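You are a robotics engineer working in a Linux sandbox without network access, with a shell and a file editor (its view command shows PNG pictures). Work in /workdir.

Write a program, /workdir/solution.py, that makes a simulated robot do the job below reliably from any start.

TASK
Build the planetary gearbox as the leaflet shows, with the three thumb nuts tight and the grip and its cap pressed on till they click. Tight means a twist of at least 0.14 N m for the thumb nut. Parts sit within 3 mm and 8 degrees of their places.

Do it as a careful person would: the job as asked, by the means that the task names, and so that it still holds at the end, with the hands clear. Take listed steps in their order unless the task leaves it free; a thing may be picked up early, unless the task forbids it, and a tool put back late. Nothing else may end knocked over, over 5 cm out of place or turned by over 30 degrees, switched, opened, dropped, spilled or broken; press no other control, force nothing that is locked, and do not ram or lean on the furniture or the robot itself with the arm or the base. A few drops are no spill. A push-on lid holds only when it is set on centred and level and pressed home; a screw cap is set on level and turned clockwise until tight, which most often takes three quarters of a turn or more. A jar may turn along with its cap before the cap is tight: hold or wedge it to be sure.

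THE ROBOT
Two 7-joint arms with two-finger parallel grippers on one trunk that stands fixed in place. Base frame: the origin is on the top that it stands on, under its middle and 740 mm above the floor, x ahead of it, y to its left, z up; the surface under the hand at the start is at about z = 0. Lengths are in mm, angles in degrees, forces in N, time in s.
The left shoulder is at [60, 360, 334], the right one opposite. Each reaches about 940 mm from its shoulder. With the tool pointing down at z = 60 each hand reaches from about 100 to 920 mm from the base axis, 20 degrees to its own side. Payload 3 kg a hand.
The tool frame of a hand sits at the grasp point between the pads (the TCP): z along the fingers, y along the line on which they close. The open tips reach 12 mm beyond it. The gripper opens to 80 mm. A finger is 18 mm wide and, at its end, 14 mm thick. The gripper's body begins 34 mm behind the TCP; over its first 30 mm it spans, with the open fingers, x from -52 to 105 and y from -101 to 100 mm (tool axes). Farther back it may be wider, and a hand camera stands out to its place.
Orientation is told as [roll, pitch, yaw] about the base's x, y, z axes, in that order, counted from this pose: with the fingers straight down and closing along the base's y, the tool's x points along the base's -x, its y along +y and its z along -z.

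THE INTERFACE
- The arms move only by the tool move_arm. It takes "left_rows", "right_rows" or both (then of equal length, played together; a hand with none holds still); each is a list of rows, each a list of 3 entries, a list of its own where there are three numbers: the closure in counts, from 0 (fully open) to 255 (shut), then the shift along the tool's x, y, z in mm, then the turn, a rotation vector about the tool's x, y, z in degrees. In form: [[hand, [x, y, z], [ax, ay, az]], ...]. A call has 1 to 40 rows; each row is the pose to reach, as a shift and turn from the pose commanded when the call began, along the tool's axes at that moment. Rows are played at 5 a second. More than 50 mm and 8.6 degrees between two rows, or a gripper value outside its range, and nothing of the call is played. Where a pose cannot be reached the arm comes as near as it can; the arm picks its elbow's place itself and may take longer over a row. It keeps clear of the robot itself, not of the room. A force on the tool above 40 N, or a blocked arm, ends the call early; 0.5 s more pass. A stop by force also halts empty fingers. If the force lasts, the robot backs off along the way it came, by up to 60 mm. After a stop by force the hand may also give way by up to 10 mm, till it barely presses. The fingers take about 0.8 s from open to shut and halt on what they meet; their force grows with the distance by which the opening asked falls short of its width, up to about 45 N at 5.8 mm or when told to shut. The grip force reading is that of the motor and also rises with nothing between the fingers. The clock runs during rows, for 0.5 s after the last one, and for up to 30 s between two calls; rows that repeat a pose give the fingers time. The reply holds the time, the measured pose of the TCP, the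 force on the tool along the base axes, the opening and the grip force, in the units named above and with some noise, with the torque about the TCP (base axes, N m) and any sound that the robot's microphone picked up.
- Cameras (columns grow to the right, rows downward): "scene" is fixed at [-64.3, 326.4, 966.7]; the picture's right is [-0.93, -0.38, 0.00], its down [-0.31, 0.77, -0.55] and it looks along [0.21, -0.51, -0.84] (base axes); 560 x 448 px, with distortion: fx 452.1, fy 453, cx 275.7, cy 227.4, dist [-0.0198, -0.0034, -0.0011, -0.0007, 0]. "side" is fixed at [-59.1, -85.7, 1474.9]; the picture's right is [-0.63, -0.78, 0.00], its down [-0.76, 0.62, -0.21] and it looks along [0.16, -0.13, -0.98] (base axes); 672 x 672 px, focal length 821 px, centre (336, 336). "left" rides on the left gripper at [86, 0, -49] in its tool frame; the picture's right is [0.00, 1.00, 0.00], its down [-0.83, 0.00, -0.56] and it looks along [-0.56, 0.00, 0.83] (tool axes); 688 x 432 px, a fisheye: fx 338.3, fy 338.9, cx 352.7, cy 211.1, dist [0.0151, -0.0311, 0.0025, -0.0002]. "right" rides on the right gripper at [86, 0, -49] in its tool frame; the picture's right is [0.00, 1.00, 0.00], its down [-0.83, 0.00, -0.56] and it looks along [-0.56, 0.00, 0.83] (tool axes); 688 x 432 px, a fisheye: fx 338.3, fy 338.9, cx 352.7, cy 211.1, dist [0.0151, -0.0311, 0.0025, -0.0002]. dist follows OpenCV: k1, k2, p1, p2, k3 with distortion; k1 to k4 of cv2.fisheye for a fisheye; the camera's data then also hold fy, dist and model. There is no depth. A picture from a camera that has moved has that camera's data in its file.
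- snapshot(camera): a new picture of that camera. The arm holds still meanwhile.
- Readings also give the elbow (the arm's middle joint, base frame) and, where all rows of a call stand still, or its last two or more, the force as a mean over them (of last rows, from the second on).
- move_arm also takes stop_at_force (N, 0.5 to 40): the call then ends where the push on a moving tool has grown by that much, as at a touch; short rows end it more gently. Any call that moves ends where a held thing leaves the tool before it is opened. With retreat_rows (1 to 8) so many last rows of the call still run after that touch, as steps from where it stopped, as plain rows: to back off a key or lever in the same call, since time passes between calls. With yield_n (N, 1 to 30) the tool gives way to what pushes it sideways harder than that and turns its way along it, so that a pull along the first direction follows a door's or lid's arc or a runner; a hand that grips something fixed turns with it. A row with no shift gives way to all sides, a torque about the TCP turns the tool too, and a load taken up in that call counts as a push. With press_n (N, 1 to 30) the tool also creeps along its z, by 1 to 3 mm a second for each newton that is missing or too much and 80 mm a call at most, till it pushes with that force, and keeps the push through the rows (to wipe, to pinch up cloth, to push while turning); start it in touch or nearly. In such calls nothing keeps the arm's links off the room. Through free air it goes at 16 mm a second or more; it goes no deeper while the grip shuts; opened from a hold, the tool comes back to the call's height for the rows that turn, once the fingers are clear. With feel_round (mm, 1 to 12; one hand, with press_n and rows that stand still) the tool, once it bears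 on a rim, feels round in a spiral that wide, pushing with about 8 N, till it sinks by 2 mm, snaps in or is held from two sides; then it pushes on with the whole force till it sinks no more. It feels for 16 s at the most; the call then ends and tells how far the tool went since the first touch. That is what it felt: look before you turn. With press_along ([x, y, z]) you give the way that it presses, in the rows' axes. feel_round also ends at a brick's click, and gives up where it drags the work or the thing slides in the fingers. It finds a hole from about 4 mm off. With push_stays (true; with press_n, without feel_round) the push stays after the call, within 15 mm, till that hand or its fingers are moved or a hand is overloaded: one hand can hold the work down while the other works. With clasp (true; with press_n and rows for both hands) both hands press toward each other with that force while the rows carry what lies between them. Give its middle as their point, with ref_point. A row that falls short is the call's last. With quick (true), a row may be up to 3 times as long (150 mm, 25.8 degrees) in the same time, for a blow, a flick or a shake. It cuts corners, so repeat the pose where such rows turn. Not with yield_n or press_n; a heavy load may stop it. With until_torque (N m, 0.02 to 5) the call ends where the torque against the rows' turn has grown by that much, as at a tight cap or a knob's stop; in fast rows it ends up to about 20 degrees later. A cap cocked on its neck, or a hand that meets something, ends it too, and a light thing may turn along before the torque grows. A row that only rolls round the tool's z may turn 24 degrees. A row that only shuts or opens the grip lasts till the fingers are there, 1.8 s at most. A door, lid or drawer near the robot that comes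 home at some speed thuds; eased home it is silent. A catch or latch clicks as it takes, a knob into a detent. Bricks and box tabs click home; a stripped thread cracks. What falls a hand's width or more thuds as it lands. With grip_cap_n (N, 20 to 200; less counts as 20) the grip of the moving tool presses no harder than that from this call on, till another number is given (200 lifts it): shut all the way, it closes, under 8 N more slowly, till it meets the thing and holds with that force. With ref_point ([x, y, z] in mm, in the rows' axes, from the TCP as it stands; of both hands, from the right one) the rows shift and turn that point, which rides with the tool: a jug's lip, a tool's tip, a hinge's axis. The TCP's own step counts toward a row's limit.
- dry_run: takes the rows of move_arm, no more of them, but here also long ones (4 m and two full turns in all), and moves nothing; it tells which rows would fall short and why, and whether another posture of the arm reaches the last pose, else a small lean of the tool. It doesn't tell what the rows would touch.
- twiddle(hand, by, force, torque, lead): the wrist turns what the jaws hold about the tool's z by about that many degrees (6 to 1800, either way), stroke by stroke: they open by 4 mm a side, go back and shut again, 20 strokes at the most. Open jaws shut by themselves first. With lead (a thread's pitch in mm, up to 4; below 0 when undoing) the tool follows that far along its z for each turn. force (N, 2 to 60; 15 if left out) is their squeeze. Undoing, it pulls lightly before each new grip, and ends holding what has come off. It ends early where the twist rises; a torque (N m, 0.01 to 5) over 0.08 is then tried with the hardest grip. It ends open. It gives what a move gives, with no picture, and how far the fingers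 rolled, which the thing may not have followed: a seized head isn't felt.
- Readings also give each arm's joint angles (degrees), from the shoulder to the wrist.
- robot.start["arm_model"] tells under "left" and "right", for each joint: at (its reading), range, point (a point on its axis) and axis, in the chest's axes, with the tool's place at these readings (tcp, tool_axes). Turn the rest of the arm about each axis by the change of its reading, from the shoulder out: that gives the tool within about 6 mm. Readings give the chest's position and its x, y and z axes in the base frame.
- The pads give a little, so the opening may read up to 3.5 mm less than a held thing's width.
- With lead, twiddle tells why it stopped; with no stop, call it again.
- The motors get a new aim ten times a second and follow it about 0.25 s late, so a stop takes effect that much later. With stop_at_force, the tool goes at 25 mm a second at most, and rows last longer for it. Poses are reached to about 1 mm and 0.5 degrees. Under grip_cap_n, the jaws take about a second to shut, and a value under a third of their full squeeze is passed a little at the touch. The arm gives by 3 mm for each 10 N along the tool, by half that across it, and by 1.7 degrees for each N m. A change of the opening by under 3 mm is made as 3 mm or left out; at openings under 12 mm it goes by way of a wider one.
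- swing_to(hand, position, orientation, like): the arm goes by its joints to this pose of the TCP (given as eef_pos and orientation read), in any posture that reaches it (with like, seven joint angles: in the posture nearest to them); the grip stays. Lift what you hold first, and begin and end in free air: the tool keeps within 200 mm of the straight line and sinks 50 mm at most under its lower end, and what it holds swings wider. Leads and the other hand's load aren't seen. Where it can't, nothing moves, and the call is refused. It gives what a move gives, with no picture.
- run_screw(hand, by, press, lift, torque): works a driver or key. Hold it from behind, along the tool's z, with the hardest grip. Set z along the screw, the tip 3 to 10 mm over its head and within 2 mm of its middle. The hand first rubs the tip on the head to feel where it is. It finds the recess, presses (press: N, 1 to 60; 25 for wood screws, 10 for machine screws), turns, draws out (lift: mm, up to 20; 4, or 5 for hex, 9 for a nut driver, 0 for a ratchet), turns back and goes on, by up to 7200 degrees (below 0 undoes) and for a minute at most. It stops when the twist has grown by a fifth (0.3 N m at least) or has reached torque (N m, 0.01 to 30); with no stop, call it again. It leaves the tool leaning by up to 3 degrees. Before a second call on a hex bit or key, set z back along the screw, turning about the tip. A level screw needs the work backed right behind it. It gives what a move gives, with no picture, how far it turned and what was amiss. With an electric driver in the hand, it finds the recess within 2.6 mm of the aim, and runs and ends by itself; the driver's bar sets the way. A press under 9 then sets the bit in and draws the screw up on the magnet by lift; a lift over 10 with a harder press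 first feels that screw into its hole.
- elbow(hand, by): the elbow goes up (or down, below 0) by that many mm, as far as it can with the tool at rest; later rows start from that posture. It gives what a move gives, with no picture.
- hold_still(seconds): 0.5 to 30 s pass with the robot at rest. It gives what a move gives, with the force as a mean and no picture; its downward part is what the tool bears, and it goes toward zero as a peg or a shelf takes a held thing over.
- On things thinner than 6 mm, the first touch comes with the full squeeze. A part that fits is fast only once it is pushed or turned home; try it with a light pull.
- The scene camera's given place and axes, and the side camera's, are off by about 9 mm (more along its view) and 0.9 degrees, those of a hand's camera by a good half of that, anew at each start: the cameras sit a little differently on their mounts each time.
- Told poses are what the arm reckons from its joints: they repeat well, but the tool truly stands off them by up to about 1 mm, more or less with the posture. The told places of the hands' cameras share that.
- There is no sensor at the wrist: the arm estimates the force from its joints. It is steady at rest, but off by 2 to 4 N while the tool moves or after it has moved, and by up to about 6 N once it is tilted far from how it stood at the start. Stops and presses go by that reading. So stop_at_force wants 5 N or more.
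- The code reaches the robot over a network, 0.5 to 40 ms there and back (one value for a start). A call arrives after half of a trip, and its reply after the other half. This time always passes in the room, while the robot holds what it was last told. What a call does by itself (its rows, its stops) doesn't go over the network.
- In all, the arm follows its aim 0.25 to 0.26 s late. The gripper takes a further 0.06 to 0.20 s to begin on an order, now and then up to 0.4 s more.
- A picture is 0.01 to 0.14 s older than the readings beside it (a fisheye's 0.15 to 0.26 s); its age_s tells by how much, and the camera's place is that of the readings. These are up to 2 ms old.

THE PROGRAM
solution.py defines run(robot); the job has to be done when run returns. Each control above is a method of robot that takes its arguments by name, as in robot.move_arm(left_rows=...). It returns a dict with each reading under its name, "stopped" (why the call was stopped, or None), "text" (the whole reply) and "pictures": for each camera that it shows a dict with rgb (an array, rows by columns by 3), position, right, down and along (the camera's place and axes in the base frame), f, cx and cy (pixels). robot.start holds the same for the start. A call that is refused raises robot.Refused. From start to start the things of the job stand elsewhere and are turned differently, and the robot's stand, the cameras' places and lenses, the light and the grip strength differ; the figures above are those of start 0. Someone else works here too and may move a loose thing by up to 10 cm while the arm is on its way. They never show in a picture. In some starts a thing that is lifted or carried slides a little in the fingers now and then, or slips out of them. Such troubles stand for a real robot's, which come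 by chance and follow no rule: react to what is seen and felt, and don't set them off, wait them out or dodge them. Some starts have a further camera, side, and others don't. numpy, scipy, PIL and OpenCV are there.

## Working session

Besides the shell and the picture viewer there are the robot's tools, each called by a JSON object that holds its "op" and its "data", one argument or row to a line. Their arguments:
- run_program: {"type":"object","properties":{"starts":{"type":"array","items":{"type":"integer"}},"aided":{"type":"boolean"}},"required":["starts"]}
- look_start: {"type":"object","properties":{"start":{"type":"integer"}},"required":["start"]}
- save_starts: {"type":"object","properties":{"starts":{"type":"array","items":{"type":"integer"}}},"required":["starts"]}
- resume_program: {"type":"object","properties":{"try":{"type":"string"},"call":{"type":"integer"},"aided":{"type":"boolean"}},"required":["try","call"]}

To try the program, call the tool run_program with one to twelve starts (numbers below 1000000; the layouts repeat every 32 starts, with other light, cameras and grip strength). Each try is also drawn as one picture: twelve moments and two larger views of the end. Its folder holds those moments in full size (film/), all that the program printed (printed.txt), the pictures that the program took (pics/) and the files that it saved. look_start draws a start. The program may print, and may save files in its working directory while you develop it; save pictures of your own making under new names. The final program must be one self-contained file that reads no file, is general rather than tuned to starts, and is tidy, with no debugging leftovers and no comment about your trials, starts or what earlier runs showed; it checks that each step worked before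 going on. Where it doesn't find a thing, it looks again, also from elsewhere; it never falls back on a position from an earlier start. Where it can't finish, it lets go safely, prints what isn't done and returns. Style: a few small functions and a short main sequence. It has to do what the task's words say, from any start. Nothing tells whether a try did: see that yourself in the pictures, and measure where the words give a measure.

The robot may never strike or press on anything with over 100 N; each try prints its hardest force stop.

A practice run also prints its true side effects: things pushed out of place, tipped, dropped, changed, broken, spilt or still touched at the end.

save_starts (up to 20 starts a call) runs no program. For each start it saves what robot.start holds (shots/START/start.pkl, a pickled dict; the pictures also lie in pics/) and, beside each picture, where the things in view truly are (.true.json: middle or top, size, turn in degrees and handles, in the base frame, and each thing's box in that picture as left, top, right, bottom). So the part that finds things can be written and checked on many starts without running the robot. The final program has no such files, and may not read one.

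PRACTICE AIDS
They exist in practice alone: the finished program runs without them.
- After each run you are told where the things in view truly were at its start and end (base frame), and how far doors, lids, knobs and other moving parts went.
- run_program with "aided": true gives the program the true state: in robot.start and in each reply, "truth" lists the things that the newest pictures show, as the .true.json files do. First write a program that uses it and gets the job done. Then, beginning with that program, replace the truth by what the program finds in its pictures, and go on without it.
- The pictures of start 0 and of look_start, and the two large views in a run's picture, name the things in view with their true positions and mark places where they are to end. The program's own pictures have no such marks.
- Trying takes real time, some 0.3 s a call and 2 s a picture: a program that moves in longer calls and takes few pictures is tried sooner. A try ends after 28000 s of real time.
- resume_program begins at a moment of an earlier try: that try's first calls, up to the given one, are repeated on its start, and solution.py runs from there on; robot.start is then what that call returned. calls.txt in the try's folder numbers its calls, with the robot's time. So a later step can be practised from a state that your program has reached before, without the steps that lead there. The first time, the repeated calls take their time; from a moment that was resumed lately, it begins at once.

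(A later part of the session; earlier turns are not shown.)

{"op": "run_program", "data": {
  "starts": [412,413,414,415,416,417,418,419,420,421,422,423],
  "aided": true
}}

```text
start 412: the program ran to its end; ended at 1426 s after 1154 calls; force stops 1, the hardest at 42 N; side effects: none; picture: runs/039_start412/film.png
truly, at the start (base frame, mm): skate bearing middle [342.0, -125.0, 19.0], turned -115.0 degrees; skate bearing middle [327.0, -158.0, 19.0], turned -115.0 degrees; skate bearing middle [312.0, -190.0, 19.0], turned -115.0 degrees; skate bearing middle [297.0, -223.0, 19.0], turned -115.0 degrees; sun gear middle [469.0, -131.0, 23.0], turned -131.0 degrees; planet gear middle [223.0, -184.0, 12.0], turned 4.0 degrees; planet gear middle [99.0, -76.0, 12.0], turned -116.0 degrees; planet gear middle [305.0, -395.0, 12.0], turned -80.0 degrees; ring gear middle [189.0, 181.0, 8.0], turned 58.0 degrees; three-armed bridge middle [386.0, 147.0, 13.0], turned -108.0 degrees; thumb nut middle [335.0, 384.0, 7.0], turned -123.0 degrees; thumb nut middle [375.0, 325.0, 7.0], turned -137.0 degrees; thumb nut middle [441.0, -10.0, 7.0], turned 36.0 degrees; hand grip middle [209.0, -85.0, 18.0], turned 31.0 degrees; centre cap middle [436.0, -279.0, 8.0], turned 68.0 degrees; gearbox leaflet middle [627.0, 26.0, 133.0], turned -87.0 degrees
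truly, at the end (base frame, mm): skate bearing middle [340.0, 0.0, 18.0], turned -90.0 degrees; skate bearing middle [382.0, 0.0, 18.0], turned -80.0 degrees; skate bearing middle [319.0, 37.0, 18.0], turned -125.0 degrees; skate bearing middle [319.0, -36.0, 18.0], turned -129.0 degrees; sun gear middle [340.0, -1.0, 36.0], turned -134.0 degrees; planet gear middle [382.0, -1.0, 26.0], turned 46.0 degrees; planet gear middle [319.0, -36.0, 26.0], turned -48.0 degrees; planet gear middle [319.0, 37.0, 26.0], turned -82.0 degrees; ring gear middle [341.0, 1.0, 20.0], turned -17.0 degrees; three-armed bridge middle [350.0, 0.0, 34.0], turned -90.0 degrees; thumb nut middle [382.0, 0.0, 54.0], turned -152.0 degrees; thumb nut middle [384.0, 32.0, 24.0], turned 128.0 degrees; thumb nut middle [358.0, 28.0, 25.0], turned -67.0 degrees; hand grip middle [209.0, -85.0, 18.0], turned 31.0 degrees; centre cap middle [436.0, -279.0, 8.0], turned 68.0 degrees; notebook middle [620.0, 480.0, 7.0], turned -12.0 degrees
#1153 FAILED at 11 10:414 the thumb nut could not be brought to its place

start 413: the program ran to its end; ended at 2273 s after 1734 calls; force stops 1, the hardest at 40 N; side effects: none; picture: runs/039_start413/film.png
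truly, at the start (base frame, mm): skate bearing middle [300.0, -113.0, 19.0], turned -85.0 degrees; skate bearing middle [303.0, -149.0, 19.0], turned -85.0 degrees; skate bearing middle [306.0, -185.0, 19.0], turned -85.0 degrees; skate bearing middle [309.0, -221.0, 19.0], turned -85.0 degrees; sun gear middle [187.0, -33.0, 23.0], turned 5.0 degrees; planet gear middle [433.0, -256.0, 12.0], turned 162.0 degrees; planet gear middle [98.0, -227.0, 12.0], turned -48.0 degrees; planet gear middle [94.0, -51.0, 12.0], turned -50.0 degrees; ring gear middle [261.0, 281.0, 8.0], turned 174.0 degrees; three-armed bridge middle [444.0, 154.0, 13.0], turned 125.0 degrees; thumb nut middle [221.0, 71.0, 7.0], turned -52.0 degrees; thumb nut middle [364.0, 484.0, 7.0], turned 49.0 degrees; thumb nut middle [336.0, 119.0, 7.0], turned 17.0 degrees; hand grip middle [347.0, -345.0, 18.0], turned 144.0 degrees; centre cap middle [408.0, -110.0, 8.0], turned 22.0 degrees; gearbox leaflet middle [631.0, 17.0, 133.0], turned -89.0 degrees
truly, at the end (base frame, mm): skate bearing middle [340.0, 0.0, 18.0], turned -84.0 degrees; skate bearing middle [382.0, 0.0, 18.0], turned -23.0 degrees; skate bearing middle [319.0, 36.0, 18.0], turned -99.0 degrees; skate bearing middle [319.0, -37.0, 18.0], turned -36.0 degrees; sun gear middle [341.0, 0.0, 36.0], turned -8.0 degrees; planet gear middle [382.0, 1.0, 26.0], turned -109.0 degrees; planet gear middle [320.0, -37.0, 26.0], turned 9.0 degrees; planet gear middle [319.0, 36.0, 26.0], turned -47.0 degrees; ring gear middle [339.0, 0.0, 20.0], turned 164.0 degrees; three-armed bridge middle [335.0, 9.0, 34.0], turned 30.0 degrees; thumb nut middle [356.0, -44.0, 19.0], turned 116.0 degrees; thumb nut middle [292.0, -14.0, 19.0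], turned -33.0 degrees; thumb nut middle [382.0, 0.0, 54.0], turned 32.0 degrees; hand grip middle [347.0, -345.0, 18.0], turned 144.0 degrees; centre cap middle [408.0, -110.0, 8.0], turned 22.0 degrees; bearing holder middle [304.0, -167.0, 10.0], turned -85.0 degrees
#1734 FAILED at 11 9:309 10:387 the thumb nut could not be brought to its place

start 414: the program ran to its end; ended at 2727 s after 1911 calls; force stops 0; side effects: none; picture: runs/039_start414/film.png
truly, at the start (base frame, mm): skate bearing middle [190.0, -138.0, 19.0], turned -78.0 degrees; skate bearing middle [197.0, -173.0, 19.0], turned -78.0 degrees; skate bearing middle [205.0, -208.0, 19.0], turned -78.0 degrees; skate bearing middle [212.0, -243.0, 19.0], turned -78.0 degrees; sun gear middle [230.0, -322.0, 23.0], turned 27.0 degrees; planet gear middle [400.0, -253.0, 12.0], turned -76.0 degrees; planet gear middle [432.0, -405.0, 12.0], turned -64.0 degrees; planet gear middle [296.0, -559.0, 12.0], turned -11.0 degrees; ring gear middle [315.0, 133.0, 8.0], turned -173.0 degrees; three-armed bridge middle [479.0, 162.0, 13.0], turned 18.0 degrees; thumb nut middle [251.0, 289.0, 7.0], turned 165.0 degrees; thumb nut middle [277.0, 15.0, 7.0], turned 151.0 degrees; thumb nut middle [131.0, 238.0, 7.0], turned -74.0 degrees; hand grip middle [433.0, -330.0, 18.0], turned -13.0 degrees; centre cap middle [330.0, -375.0, 8.0], turned 95.0 degrees; gearbox leaflet middle [646.0, -123.0, 133.0], turned -90.0 degrees
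truly, at the end (base frame, mm): 
#1892 FAILED at 14 8:21 the cap could not be brought to its place

start 415: the program ran to its end; ended at 1412 s after 1142 calls; force stops 0; side effects: none; picture: runs/039_start415/film.png
truly, at the start (base frame, mm): skate bearing middle [219.0, -217.0, 19.0], turned -92.0 degrees; skate bearing middle [218.0, -253.0, 19.0], turned -92.0 degrees; skate bearing middle [217.0, -289.0, 19.0], turned -92.0 degrees; skate bearing middle [215.0, -325.0, 19.0], turned -92.0 degrees; sun gear middle [314.0, -159.0, 23.0], turned -161.0 degrees; planet gear middle [117.0, -107.0, 12.0], turned -107.0 degrees; planet gear middle [300.0, -254.0, 12.0], turned 117.0 degrees; planet gear middle [275.0, -436.0, 12.0], turned -38.0 degrees; ring gear middle [252.0, 179.0, 8.0], turned 71.0 degrees; three-armed bridge middle [311.0, 439.0, 13.0], turned -7.0 degrees; thumb nut middle [276.0, 313.0, 7.0], turned 51.0 degrees; thumb nut middle [119.0, 239.0, 7.0], turned 123.0 degrees; thumb nut middle [453.0, 235.0, 7.0], turned -100.0 degrees; hand grip middle [433.0, -39.0, 18.0], turned 89.0 degrees; gearbox leaflet middle [582.0, 6.0, 133.0], turned -91.0 degrees; printed pot middle [610.0, -470.0, 35.0], turned -90.0 degrees
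truly, at the end (base frame, mm): 
#1139 FAILED at 10 8:115 9:173 the thumb nut could not be brought to its place

start 416: the program ran to its end; ended at 2647 s after 2004 calls; force stops 0; side effects: none; picture: runs/039_start416/film.png
truly, at the start (base frame, mm): skate bearing middle [340.0, -405.0, 19.0], turned -126.0 degrees; skate bearing middle [319.0, -434.0, 19.0], turned -126.0 degrees; skate bearing middle [298.0, -464.0, 19.0], turned -126.0 degrees; skate bearing middle [277.0, -493.0, 19.0], turned -126.0 degrees; sun gear middle [433.0, -442.0, 23.0], turned -86.0 degrees; planet gear middle [158.0, -186.0, 12.0], turned -99.0 degrees; planet gear middle [128.0, -560.0, 12.0], turned 65.0 degrees; planet gear middle [468.0, -115.0, 12.0], turned -98.0 degrees; ring gear middle [284.0, -42.0, 8.0], turned -90.0 degrees; three-armed bridge middle [464.0, 55.0, 13.0], turned 149.0 degrees; thumb nut middle [211.0, 238.0, 7.0], turned -95.0 degrees; thumb nut middle [104.0, -109.0, 7.0], turned 113.0 degrees; thumb nut middle [141.0, 5.0, 7.0], turned 150.0 degrees; hand grip middle [445.0, -580.0, 18.0], turned -3.0 degrees; centre cap middle [484.0, -221.0, 8.0], turned -61.0 degrees; gearbox leaflet middle [641.0, -93.0, 133.0], turned -91.0 degrees
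truly, at the end (base frame, mm): skate bearing middle [340.0, -200.0, 17.0], turned -120.0 degrees; skate bearing middle [319.0, -237.0, 17.0], turned -75.0 degrees; skate bearing middle [382.0, -200.0, 17.0], turned -91.0 degrees; skate bearing middle [319.0, -164.0, 17.0], turned -78.0 degrees; sun gear middle [340.0, -201.0, 36.0], turned -30.0 degrees; planet gear middle [319.0, -164.0, 25.0], turned -64.0 degrees; planet gear middle [319.0, -236.0, 25.0], turned 150.0 degrees; planet gear middle [382.0, -200.0, 25.0], turned -92.0 degrees; ring gear middle [340.0, -200.0, 20.0], turned -91.0 degrees; three-armed bridge middle [335.0, -209.0, 34.0], turned 150.0 degrees; thumb nut middle [328.0, -190.0, 56.0], turned -147.0 degrees; thumb nut middle [353.0, -153.0, 19.0], turned 77.0 degrees; thumb nut middle [382.0, -200.0, 54.0], turned -105.0 degrees; hand grip middle [445.0, -580.0, 18.0], turned -3.0 degrees; centre cap middle [484.0, -221.0, 8.0], turned -61.0 degrees; notebook middle [620.0, 280.0, 7.0], turned -12.0 degrees
#2001 CRASH 11 9:109 10:183

start 417: the program ran to its end; ended at 1156 s after 991 calls; force stops 1, the hardest at 40 N; side effects: none; picture: runs/039_start417/film.png
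truly, at the start (base frame, mm): skate bearing middle [185.0, -51.0, 19.0], turned -125.0 degrees; skate bearing middle [164.0, -81.0, 19.0], turned -125.0 degrees; skate bearing middle [144.0, -110.0, 19.0], turned -125.0 degrees; skate bearing middle [124.0, -140.0, 19.0], turned -125.0 degrees; sun gear middle [336.0, -268.0, 23.0], turned 82.0 degrees; planet gear middle [464.0, 4.0, 12.0], turned -47.0 degrees; planet gear middle [347.0, -384.0, 12.0], turned -139.0 degrees; planet gear middle [470.0, -350.0, 12.0], turned 174.0 degrees; ring gear middle [323.0, 229.0, 8.0], turned 49.0 degrees; three-armed bridge middle [135.0, 92.0, 13.0], turned -9.0 degrees; thumb nut middle [485.0, 130.0, 7.0], turned -146.0 degrees; thumb nut middle [473.0, 356.0, 7.0], turned -136.0 degrees; thumb nut middle [409.0, 394.0, 7.0], turned 26.0 degrees; hand grip middle [468.0, -102.0, 18.0], turned -134.0 degrees; centre cap middle [220.0, -281.0, 8.0], turned -9.0 degrees; gearbox leaflet middle [628.0, 30.0, 133.0], turned -93.0 degrees
truly, at the end (base frame, mm): skate bearing middle [319.0, 37.0, 18.0], turned -88.0 degrees; skate bearing middle [319.0, -36.0, 18.0], turned -172.0 degrees; skate bearing middle [382.0, 0.0, 18.0], turned -104.0 degrees; skate bearing middle [340.0, 0.0, 18.0], turned -117.0 degrees; sun gear middle [340.0, 0.0, 36.0], turned 91.0 degrees; planet gear middle [382.0, -1.0, 26.0], turned -62.0 degrees; planet gear middle [319.0, 37.0, 26.0], turned -180.0 degrees; planet gear middle [320.0, -37.0, 26.0], turned -60.0 degrees; ring gear middle [323.0, 229.0, 8.0], turned 49.0 degrees; three-armed bridge middle [135.0, 92.0, 13.0], turned -9.0 degrees; thumb nut middle [485.0, 130.0, 7.0], turned -146.0 degrees; thumb nut middle [473.0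, 356.0, 7.0], turned -136.0 degrees; thumb nut middle [409.0, 394.0, 7.0], turned 26.0 degrees; hand grip middle [468.0, -102.0, 18.0], turned -134.0 degrees; centre cap middle [220.0, -281.0, 8.0], turned -9.0 degrees; bearing holder middle [154.0, -96.0, 10.0], turned -125.0 degrees
#991 ok 0:155 1:195 2:128 3:128 5:21 6:109 7:114

start 418: the program ran to its end; ended at 958 s after 743 calls; force stops 0; side effects: none; picture: runs/039_start418/film.png
truly, at the start (base frame, mm): skate bearing middle [158.0, -91.0, 19.0], turned -56.0 degrees; skate bearing middle [178.0, -120.0, 19.0], turned -56.0 degrees; skate bearing middle [198.0, -150.0, 19.0], turned -56.0 degrees; skate bearing middle [219.0, -180.0, 19.0], turned -56.0 degrees; sun gear middle [419.0, 34.0, 23.0], turned -89.0 degrees; planet gear middle [382.0, -237.0, 12.0], turned -83.0 degrees; planet gear middle [272.0, -317.0, 12.0], turned -53.0 degrees; planet gear middle [439.0, 191.0, 12.0], turned 152.0 degrees; ring gear middle [251.0, 303.0, 8.0], turned -33.0 degrees; three-armed bridge middle [132.0, 66.0, 13.0], turned -43.0 degrees; thumb nut middle [325.0, 460.0, 7.0], turned -37.0 degrees; thumb nut middle [412.0, 254.0, 7.0], turned -89.0 degrees; thumb nut middle [435.0, 95.0, 7.0], turned 173.0 degrees; hand grip middle [354.0, -96.0, 18.0], turned -156.0 degrees; centre cap middle [459.0, -43.0, 8.0], turned 170.0 degrees; gearbox leaflet middle [593.0, 83.0, 133.0], turned -91.0 degrees
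truly, at the end (base frame, mm): 
#742 ok 8:23 9:147 10:233

start 419: the program ran to its end; ended at 1260 s after 1003 calls; force stops 2, the hardest at 40 N; side effects: gearbox bearing is still touched; picture: runs/039_start419/film.png
truly, at the start (base frame, mm): skate bearing middle [326.0, -234.0, 19.0], turned -101.0 degrees; skate bearing middle [319.0, -270.0, 19.0], turned -101.0 degrees; skate bearing middle [312.0, -305.0, 19.0], turned -101.0 degrees; skate bearing middle [305.0, -340.0, 19.0], turned -101.0 degrees; sun gear middle [270.0, 138.0, 23.0], turned -96.0 degrees; planet gear middle [231.0, 17.0, 12.0], turned 62.0 degrees; planet gear middle [206.0, -248.0, 12.0], turned 109.0 degrees; planet gear middle [451.0, -72.0, 12.0], turned 68.0 degrees; ring gear middle [276.0, 321.0, 8.0], turned 169.0 degrees; three-armed bridge middle [463.0, 61.0, 13.0], turned -179.0 degrees; thumb nut middle [14.0, 208.0, 7.0], turned -10.0 degrees; thumb nut middle [497.0, 135.0, 7.0], turned -9.0 degrees; thumb nut middle [430.0, 406.0, 7.0], turned -123.0 degrees; hand grip middle [468.0, -226.0, 18.0], turned 148.0 degrees; centre cap middle [302.0, -159.0, 8.0], turned 2.0 degrees; gearbox leaflet middle [639.0, 12.0, 133.0], turned -92.0 degrees
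truly, at the end (base frame, mm): skate bearing middle [319.0, 36.0, 18.0], turned -57.0 degrees; skate bearing middle [340.0, 0.0, 18.0], turned -101.0 degrees; skate bearing middle [287.0, -26.0, 85.0], turned 58.0 degrees; skate bearing middle [382.0, 0.0, 18.0], turned -56.0 degrees; sun gear middle [270.0, 138.0, 23.0], turned -96.0 degrees; planet gear middle [231.0, 17.0, 12.0], turned 62.0 degrees; planet gear middle [206.0, -248.0, 12.0], turned 109.0 degrees; planet gear middle [451.0, -72.0, 12.0], turned 68.0 degrees; ring gear middle [276.0, 321.0, 8.0], turned 169.0 degrees; three-armed bridge middle [463.0, 61.0, 13.0], turned -179.0 degrees; thumb nut middle [14.0, 208.0, 7.0], turned -10.0 degrees; thumb nut middle [497.0, 135.0, 7.0], turned -9.0 degrees; thumb nut middle [430.0, 406.0, 7.0], turned -123.0 degrees; hand grip middle [468.0, -226.0, 18.0], turned 148.0 degrees; centre cap middle [302.0, -159.0, 8.0], turned 2.0 degrees; bearing holder middle [316.0, -287.0, 10.0], turned -101.0 degrees
#1003 FAILED at 3 0:117 1:124 2:127 the bearing could not be brought to its place

start 420: the program ran to its end; ended at 1384 s after 1155 calls; force stops 0; side effects: none; picture: runs/039_start420/film.png
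truly, at the start (base frame, mm): skate bearing middle [133.0, 153.0, 19.0], turned -98.0 degrees; skate bearing middle [128.0, 117.0, 19.0], turned -98.0 degrees; skate bearing middle [123.0, 82.0, 19.0], turned -98.0 degrees; skate bearing middle [118.0, 46.0, 19.0], turned -98.0 degrees; sun gear middle [432.0, 49.0, 23.0], turned -92.0 degrees; planet gear middle [169.0, -202.0, 12.0], turned -144.0 degrees; planet gear middle [354.0, 50.0, 12.0], turned -1.0 degrees; planet gear middle [461.0, 227.0, 12.0], turned -58.0 degrees; ring gear middle [413.0, 402.0, 8.0], turned -4.0 degrees; three-armed bridge middle [243.0, 264.0, 13.0], turned 167.0 degrees; thumb nut middle [241.0, 531.0, 7.0], turned 101.0 degrees; thumb nut middle [238.0, 350.0, 7.0], turned -30.0 degrees; thumb nut middle [559.0, 460.0, 7.0], turned 78.0 degrees; hand grip middle [432.0, -57.0, 18.0], turned 92.0 degrees; centre cap middle [233.0, 3.0, 8.0], turned -64.0 degrees; gearbox leaflet middle [634.0, 194.0, 133.0], turned -88.0 degrees
truly, at the end (base frame, mm): skate bearing middle [319.0, 163.0, 18.0], turned -174.0 degrees; skate bearing middle [340.0, 200.0, 18.0], turned -143.0 degrees; skate bearing middle [319.0, 236.0, 18.0], turned 122.0 degrees; skate bearing middle [382.0, 200.0, 18.0], turned -116.0 degrees; sun gear middle [340.0, 201.0, 36.0], turned -90.0 degrees; planet gear middle [319.0, 163.0, 26.0], turned -30.0 degrees; planet gear middle [320.0, 236.0, 26.0], turned 180.0 degrees; planet gear middle [382.0, 200.0, 26.0], turned -90.0 degrees; ring gear middle [413.0, 402.0, 8.0], turned -4.0 degrees; three-armed bridge middle [242.0, 265.0, 13.0], turned 169.0 degrees; thumb nut middle [241.0, 531.0, 7.0], turned 101.0 degrees; thumb nut middle [238.0, 350.0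, 7.0], turned -30.0 degrees; thumb nut middle [559.0, 460.0, 7.0], turned 78.0 degrees; hand grip middle [432.0, -57.0, 18.0], turned 92.0 degrees; centre cap middle [244.0, -16.0, 8.0], turned -46.0 degrees; bearing holder middle [126.0, 100.0, 10.0], turned -98.0 degrees
#1155 ok 0:119 1:128 2:129 3:128 5:237 6:201 7:69

start 421: the program ran to its end; ended at 1536 s after 940 calls; force stops 0; side effects: none; picture: runs/039_start421/film.png
truly, at the start (base frame, mm): skate bearing middle [247.0, -32.0, 19.0], turned -65.0 degrees; skate bearing middle [263.0, -64.0, 19.0], turned -65.0 degrees; skate bearing middle [278.0, -97.0, 19.0], turned -65.0 degrees; skate bearing middle [293.0, -129.0, 19.0], turned -65.0 degrees; sun gear middle [110.0, 10.0, 23.0], turned -10.0 degrees; planet gear middle [156.0, -264.0, 12.0], turned -115.0 degrees; planet gear middle [56.0, -94.0, 12.0], turned 108.0 degrees; planet gear middle [429.0, -192.0, 12.0], turned 77.0 degrees; ring gear middle [319.0, 349.0, 8.0], turned -133.0 degrees; three-armed bridge middle [394.0, -31.0, 13.0], turned 103.0 degrees; thumb nut middle [205.0, 523.0, 7.0], turned 86.0 degrees; thumb nut middle [203.0, 150.0, 7.0], turned -172.0 degrees; thumb nut middle [120.0, 88.0, 7.0], turned -158.0 degrees; hand grip middle [244.0, 53.0, 18.0], turned -39.0 degrees; centre cap middle [312.0, -312.0, 8.0], turned -110.0 degrees; gearbox leaflet middle [627.0, 126.0, 133.0], turned -94.0 degrees
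truly, at the end (base frame, mm): skate bearing middle [382.0, 100.0, 18.0], turned -34.0 degrees; skate bearing middle [319.0, 136.0, 18.0], turned -50.0 degrees; skate bearing middle [340.0, 100.0, 18.0], turned -65.0 degrees; skate bearing middle [319.0, 64.0, 18.0], turned -78.0 degrees; sun gear middle [340.0, 100.0, 36.0], turned 30.0 degrees; planet gear middle [319.0, 64.0, 26.0], turned 120.0 degrees; planet gear middle [319.0, 136.0, 26.0], turned -89.0 degrees; planet gear middle [382.0, 99.0, 26.0], turned 119.0 degrees; ring gear middle [340.0, 99.0, 20.0], turned 110.0 degrees; three-armed bridge middle [335.0, 91.0, 34.0], turned 150.0 degrees; thumb nut middle [319.0, 64.0, 54.0], turned -2.0 degrees; thumb nut middle [382.0, 100.0, 54.0], turned 159.0 degrees; thumb nut middle [319.0, 136.0, 54.0], turned -174.0 degrees; hand grip middle [340.0, 100.0, 65.0], turned 30.0 degrees; centre cap middle [340.0, 100.0, 83.0], turned -88.0 degrees; bearing holder middle [270.0, -81.0, 10.0], turned -65.0 degrees
#939 ok 8:119 14:87

start 422: the program ran to its end; ended at 2459 s after 1697 calls; force stops 0; side effects: none; picture: runs/039_start422/film.png
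truly, at the start (base frame, mm): skate bearing middle [216.0, -207.0, 19.0], turned -93.0 degrees; skate bearing middle [215.0, -243.0, 19.0], turned -93.0 degrees; skate bearing middle [213.0, -279.0, 19.0], turned -93.0 degrees; skate bearing middle [212.0, -315.0, 19.0], turned -93.0 degrees; sun gear middle [272.0, -447.0, 23.0], turned -121.0 degrees; planet gear middle [156.0, -91.0, 12.0], turned 68.0 degrees; planet gear middle [323.0, -155.0, 12.0], turned 64.0 degrees; planet gear middle [305.0, -234.0, 12.0], turned -127.0 degrees; ring gear middle [-2.0, 167.0, 8.0], turned 48.0 degrees; three-armed bridge middle [299.0, 294.0, 13.0], turned -7.0 degrees; thumb nut middle [379.0, 210.0, 7.0], turned 45.0 degrees; thumb nut middle [201.0, 425.0, 7.0], turned -5.0 degrees; thumb nut middle [171.0, -24.0, 7.0], turned 32.0 degrees; hand grip middle [66.0, -112.0, 18.0], turned -48.0 degrees; centre cap middle [277.0, -308.0, 8.0], turned -100.0 degrees; gearbox leaflet middle [530.0, -18.0, 133.0], turned -85.0 degrees
truly, at the end (base frame, mm): skate bearing middle [290.0, -50.0, 18.0], turned -63.0 degrees; skate bearing middle [332.0, -50.0, 18.0], turned -34.0 degrees; skate bearing middle [269.0, -14.0, 18.0], turned -35.0 degrees; skate bearing middle [269.0, -86.0, 18.0], turned -35.0 degrees; sun gear middle [290.0, -50.0, 36.0], turned 87.0 degrees; planet gear middle [269.0, -86.0, 26.0], turned 62.0 degrees; planet gear middle [332.0, -51.0, 26.0], turned 120.0 degrees; planet gear middle [269.0, -13.0, 26.0], turned -90.0 degrees; ring gear middle [291.0, -50.0, 20.0], turned 10.0 degrees; three-armed bridge middle [301.0, -50.0, 34.0], turned -90.0 degrees; thumb nut middle [269.0, -14.0, 54.0], turned -60.0 degrees; thumb nut middle [269.0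, -86.0, 54.0], turned -22.0 degrees; thumb nut middle [332.0, -50.0, 54.0], turned 32.0 degrees; hand grip middle [290.0, -50.0, 65.0], turned 120.0 degrees; centre cap middle [317.0, -20.0, 20.0], turned -179.0 degrees; bearing holder middle [214.0, -261.0, 10.0], turned -93.0 degrees
#1678 FAILED at 14 8:27 the cap could not be brought to its place

start 423: the program ran to its end; ended at 817 s after 713 calls; force stops 0; side effects: none; picture: runs/039_start423/film.png
truly, at the start (base frame, mm): skate bearing middle [177.0, -68.0, 19.0], turned -74.0 degrees; skate bearing middle [187.0, -102.0, 19.0], turned -74.0 degrees; skate bearing middle [197.0, -137.0, 19.0], turned -74.0 degrees; skate bearing middle [207.0, -171.0, 19.0], turned -74.0 degrees; sun gear middle [218.0, 12.0, 23.0], turned -122.0 degrees; planet gear middle [353.0, -108.0, 12.0], turned 178.0 degrees; planet gear middle [453.0, -236.0, 12.0], turned 147.0 degrees; planet gear middle [352.0, -23.0, 12.0], turned -136.0 degrees; ring gear middle [213.0, 345.0, 8.0], turned -14.0 degrees; three-armed bridge middle [430.0, 225.0, 13.0], turned -16.0 degrees; thumb nut middle [57.0, 467.0, 7.0], turned 18.0 degrees; thumb nut middle [434.0, 522.0, 7.0], turned -180.0 degrees; thumb nut middle [425.0, 423.0, 7.0], turned -86.0 degrees; hand grip middle [264.0, -277.0, 18.0], turned -165.0 degrees; centre cap middle [276.0, -157.0, 8.0], turned 80.0 degrees; gearbox leaflet middle [634.0, 100.0, 133.0], turned -90.0 degrees
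truly, at the end (base frame, mm): skate bearing middle [319.0, 64.0, 18.0], turned 167.0 degrees; skate bearing middle [382.0, 100.0, 18.0], turned -46.0 degrees; skate bearing middle [319.0, 136.0, 18.0], turned 29.0 degrees; skate bearing middle [340.0, 100.0, 18.0], turned -56.0 degrees; sun gear middle [218.0, 12.0, 23.0], turned -122.0 degrees; planet gear middle [353.0, -108.0, 12.0], turned 178.0 degrees; planet gear middle [453.0, -236.0, 12.0], turned 147.0 degrees; planet gear middle [352.0, -23.0, 12.0], turned -136.0 degrees; ring gear middle [213.0, 345.0, 8.0], turned -14.0 degrees; three-armed bridge middle [430.0, 225.0, 13.0], turned -16.0 degrees; thumb nut middle [57.0, 467.0, 7.0], turned 18.0 degrees; thumb nut middle [434.0, 522.0, 7.0], turned -180.0 degrees; thumb nut middle [425.0, 423.0, 7.0], turned -86.0 degrees; hand grip middle [264.0, -277.0, 18.0], turned -165.0 degrees; centre cap middle [276.0, -157.0, 8.0], turned 80.0 degrees; bearing holder middle [192.0, -119.0, 10.0], turned -74.0 degrees
#713 ok 0:138 1:222 2:114 3:127
```

```bash
cd /workdir/runs; f(){ awk '/DROPPED/{n=NR} {a[NR]=$0} END{for(i=n;i<=NR;i++) print a[i]}' 039_start$1/out.txt | grep -E "^(DROPPED|EXAMINE|PLAN|PRINT)|limit at 40" | awk '!/^EXAMINE/ || /score (0\.[6-9]|1\.)/' | sed "s/PRINT Trying again, since//; s/skate bearing//g; s/thumb nut//g; s/bearing//g; s/  */ /g; s/EXAMINE/EX/; s/{'stopped.*/ 40N/" | cut -c1-125 | uniq -c | sed 's/^ *1 //' | head -$2; }; echo == 419; f 419 16; echo == 416; f 416 14; echo == 415; f 415 6; echo == 414; f 414 6; grep -c "PLAN none" 039*/out.txt | tr '\n' ' '; grep -A9 "PLAN none" 039_start420/out.txt | cut -c1-200 | head -24
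```

```text
== 419
DROPPED 3 [ 11.35 -29.78 0. ] [330.3 -65.39 75.83]
 DROP.
EX [322.95 -64.22 15.5 ] tilt 0 score 1.00 low 12.0 TRUE [('', [323.0, -64.0, 16.0], 0)]
PLAN [322.95 -64.22 12. ] 1.00 left cost 5.3 lean 15 open 34 suits False
 the fingers did not close on the .
EX [302.56 -54.86 15.5 ] tilt 0 score 0.99 low 12.0 TRUE [('', [303.0, -55.0, 16.0], 0)]
PLAN [302.56 -54.86 12. ] 0.99 left cost 7.1 lean 15 open 34 suits False
 the fingers did not close on the .
EX [290.71 -43.95 15.5 ] tilt 0 score 0.99 low 12.0 TRUE [('', [291.0, -44.0, 16.0], 0)]
PLAN [290.71 -43.95 12. ] 0.99 right cost 5.3 lean 15 open 34 suits False
 the fingers did not close on the .
EX [279.39 -30.43 15.5 ] tilt 0 score 1.00 low 12.0 TRUE [('', [280.0, -31.0, 16.0], 0)]
PLAN [279.39 -30.43 12. ] 1.00 left cost 4.6 lean 0 open 34 suits False
 the fingers did not close on the .
EX [279.23 -30.58 15.5 ] tilt 0 score 0.99 low 12.0 TRUE [('', [279.0, -31.0, 16.0], 0)]
PLAN [279.23 -30.58 12. ] 0.99 left cost 4.7 lean 0 open 34 suits False
== 416
DROPPED 11 [ 12.72 -27.66 0. ] [ 331.44 -192. 73.74]
 DROP.
EX [ 363.48 -173.14 21.72] tilt 39 score 0.73 low 11.4 TRUE [('', [340.0, -200.0, 18.0], 2), ('', [382.0, -200.0, 17.0], 0), 
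PLAN none
 no hand could take the where it lay.
EX [ 363.29 -171.41 19. ] tilt 0 score 0.69 low 12.0 TRUE [('', [340.0, -200.0, 17.0], 0), ('', [382.0, -200.0, 17.0], 0), ('
EX [ 327.5 -186.96 59.69] tilt 110 score 0.67 low 45.9 TRUE [('', [340.0, -200.0, 17.0], 0), ('', [319.0, -163.0, 17.0], 0), 
EX [ 363.42 -171.53 19. ] tilt 0 score 0.69 low 12.0 TRUE [('', [340.0, -200.0, 17.0], 0), ('', [382.0, -200.0, 17.0], 0), ('
 no is to be seen.
EX [ 363.28 -171.48 19. ] tilt 0 score 0.73 low 12.0 TRUE [('', [340.0, -200.0, 17.0], 0), ('', [382.0, -200.0, 17.0], 0), ('
PLAN none
 no hand could take the where it lay.
EX [ 354.9 -156.53 19. ] tilt 0 score 0.72 low 12.0 TRUE [('', [319.0, -164.0, 17.0], 0), ('planet gear', [318.0, -163.0, 25.
PLAN [ 354.9 -156.53 12. ] 0.72 left cost 9.1 lean 0 open 80 suits False
== 415
DROPPED 10 [-2.9 -2.68 0. ] [329.56 -53.28 75.7 ]
 DROP.
EX [302.03 -86.49 24.97] tilt 92 score 0.74 low 12.3 TRUE [('', [290.0, -50.0, 18.0], 0), ('', [269.0, -86.0, 18.0], 0), ('su
PLAN none
 no hand could take the where it lay.
EX [317.27 -81.41 25.16] tilt 143 score 0.87 low 12.4 TRUE [('', [290.0, -50.0, 18.0], 0), ('', [332.0, -50.0, 17.0], 0), ('s
== 414
DROPPED 14 cap [18.22 26.14 0. ] [358.22 -73.48 97.16]
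 DROP.
PLAN cap [ 234.62 -298.75 0. ] 0.64 left cost 4.2 lean 0 open 34 suits True
      2  no cap is to be seen.
PRINT FAILED at 14 8:21 the cap could not be brought to its place
039_start412/out.txt:4 039_start413/out.txt:11 039_start414/out.txt:0 039_start415/out.txt:15 039_start416/out.txt:2 039_start417/out.txt:0 039_start418/out.txt:0 039_start419/out.txt:0 039_start420/out.txt:1 039_start421/out.txt:0 039_start422/out.txt:0 039_start423/out.txt:0 PLAN none
#699 r swing ask t794.3 [369.1, 165.0, 115.3] [0.4, 0.5, 150.0] F [-0.4, 0.7, 0.1] Mz -0.21 w 35.5 
#700 r swing ask t796.4 [360.0, 163.1, 136.8] [-0.1, 0.0, 89.9] F [0.5, 0.8, -2.0] Mz -0.08 w 35.5 
#702 r move_ ask t798.4 [360.1, 163.1, 136.8] [-0.1, 0.0, 89.9] F [0.5, 0.9, -1.7] Mz -0.09 w 0.0 
#703 r move_ ask t800.1 [360.0, 163.2, 76.3] [-0.1, 0.0, 89.9] F [-0.4, -0.3, 2.5] Mz 0.18 w 0.0 
#704 r move_ ask stop_at_force=6 t803.7 [360.1, 164.1, 65.7] [-0.1, 0.0, 89.9] F [-0.9, -0.3, 1.5] Mz 0.04 w 0.0 {'stopped': "stopped in row 15 (right hand): FORCE"}
#705 r move_ ask t804.4 [360.1, 164.3, 65.7] [-0.1, 0.0, 89.9] F [-1.5, -0.6, 3.9] Mz 0.05 w 0.0 
#706 r move_ ask stop_at_force=15 t806.2 [344.8, 137.9, 64.6] [-0.1, 0.0, 89.9] F [-0.5, 2.8, -0.3] Mz 0.02 w 0.0 
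#707 r move_ ask t807.7 [345.0, 137.1, 136.5] [-0.1, 0.0, 89.9] F [-1.8, 1.3, -0.4] Mz 0.06 w 0.0 
PRINT Trying again, since no hand could take the planet gear where it lay.
```

```bash
cd /workdir; ls; ls dev; cat dev/mk.sh; wc -l dev/s*.py
```

```text
__pycache__
dev
pics
runs
shots
solution.py
start0
ba.py
cal23_left.pkl
cal23_right.pkl
cam.py
devlib.py
e1.py
e10.py
e11.py
e12.py
e13.py
e14.py
e15.py
e16.py
e17.py
e18.py
e19.py
e2.py
e20.py
e21.py
e22.py
e23.py
e3.py
e4.py
e5.py
e6.py
e7.py
e8.py
e9.py
ends.py
guard.pkl
guard2.pkl
guardp.npy
lay.py
layouts.pkl
lib0.py
mk.sh
mont.py
off.py
ol.py
old
ovl.py
plan.py
plan.txt
plan1.txt
plan2.txt
plan3a.txt
plan3b.txt
plan4a.txt
plan4b.txt
plan5.txt
pm.py
prof.py
route_old.txt
s1_basics.py
s2_room.py
s2b_parts.py
s3_arm.py
s4_sight.py
s5_bench.py
s6_work.py
sh.py
shapefit.py
t1.py
t10.py
t11.py
t12.py
t13.py
t14.py
t15.py
t16.py
t17.py
t18.py
t19.py
t2.py
t20.py
t21.py
t22.py
t23.py
t24.py
t25.py
t26.py
t27.py
t28.py
t29.py
t3.py
t30.py
t31.py
t32.py
t33.py
t34.py
t35.py
t36.py
t37.py
t38.py
t39.py
t4.py
t40.py
t41.py
t42.py
t43.py
t44.py
t45.py
t46.py
t47.py
t48.py
t49.py
t5.py
t50.py
t51.py
t52.py
t53.py
t54.py
t55.py
t56.py
t57.py
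t58.py
t6.py
t7.py
t8.py
t9.py
vis.py
#!/bin/bash
cd /workdir/dev; cat s1_basics.py s2_room.py s2b_parts.py s3_arm.py s4_sight.py s5_bench.py s6_work.py "$@" > /workdir/solution.py
   89 dev/s1_basics.py
   80 dev/s2_room.py
  145 dev/s2b_parts.py
  368 dev/s3_arm.py
  292 dev/s4_sight.py
  241 dev/s5_bench.py
  392 dev/s6_work.py
   15 dev/sh.py
   40 dev/shapefit.py
 1662 total
```

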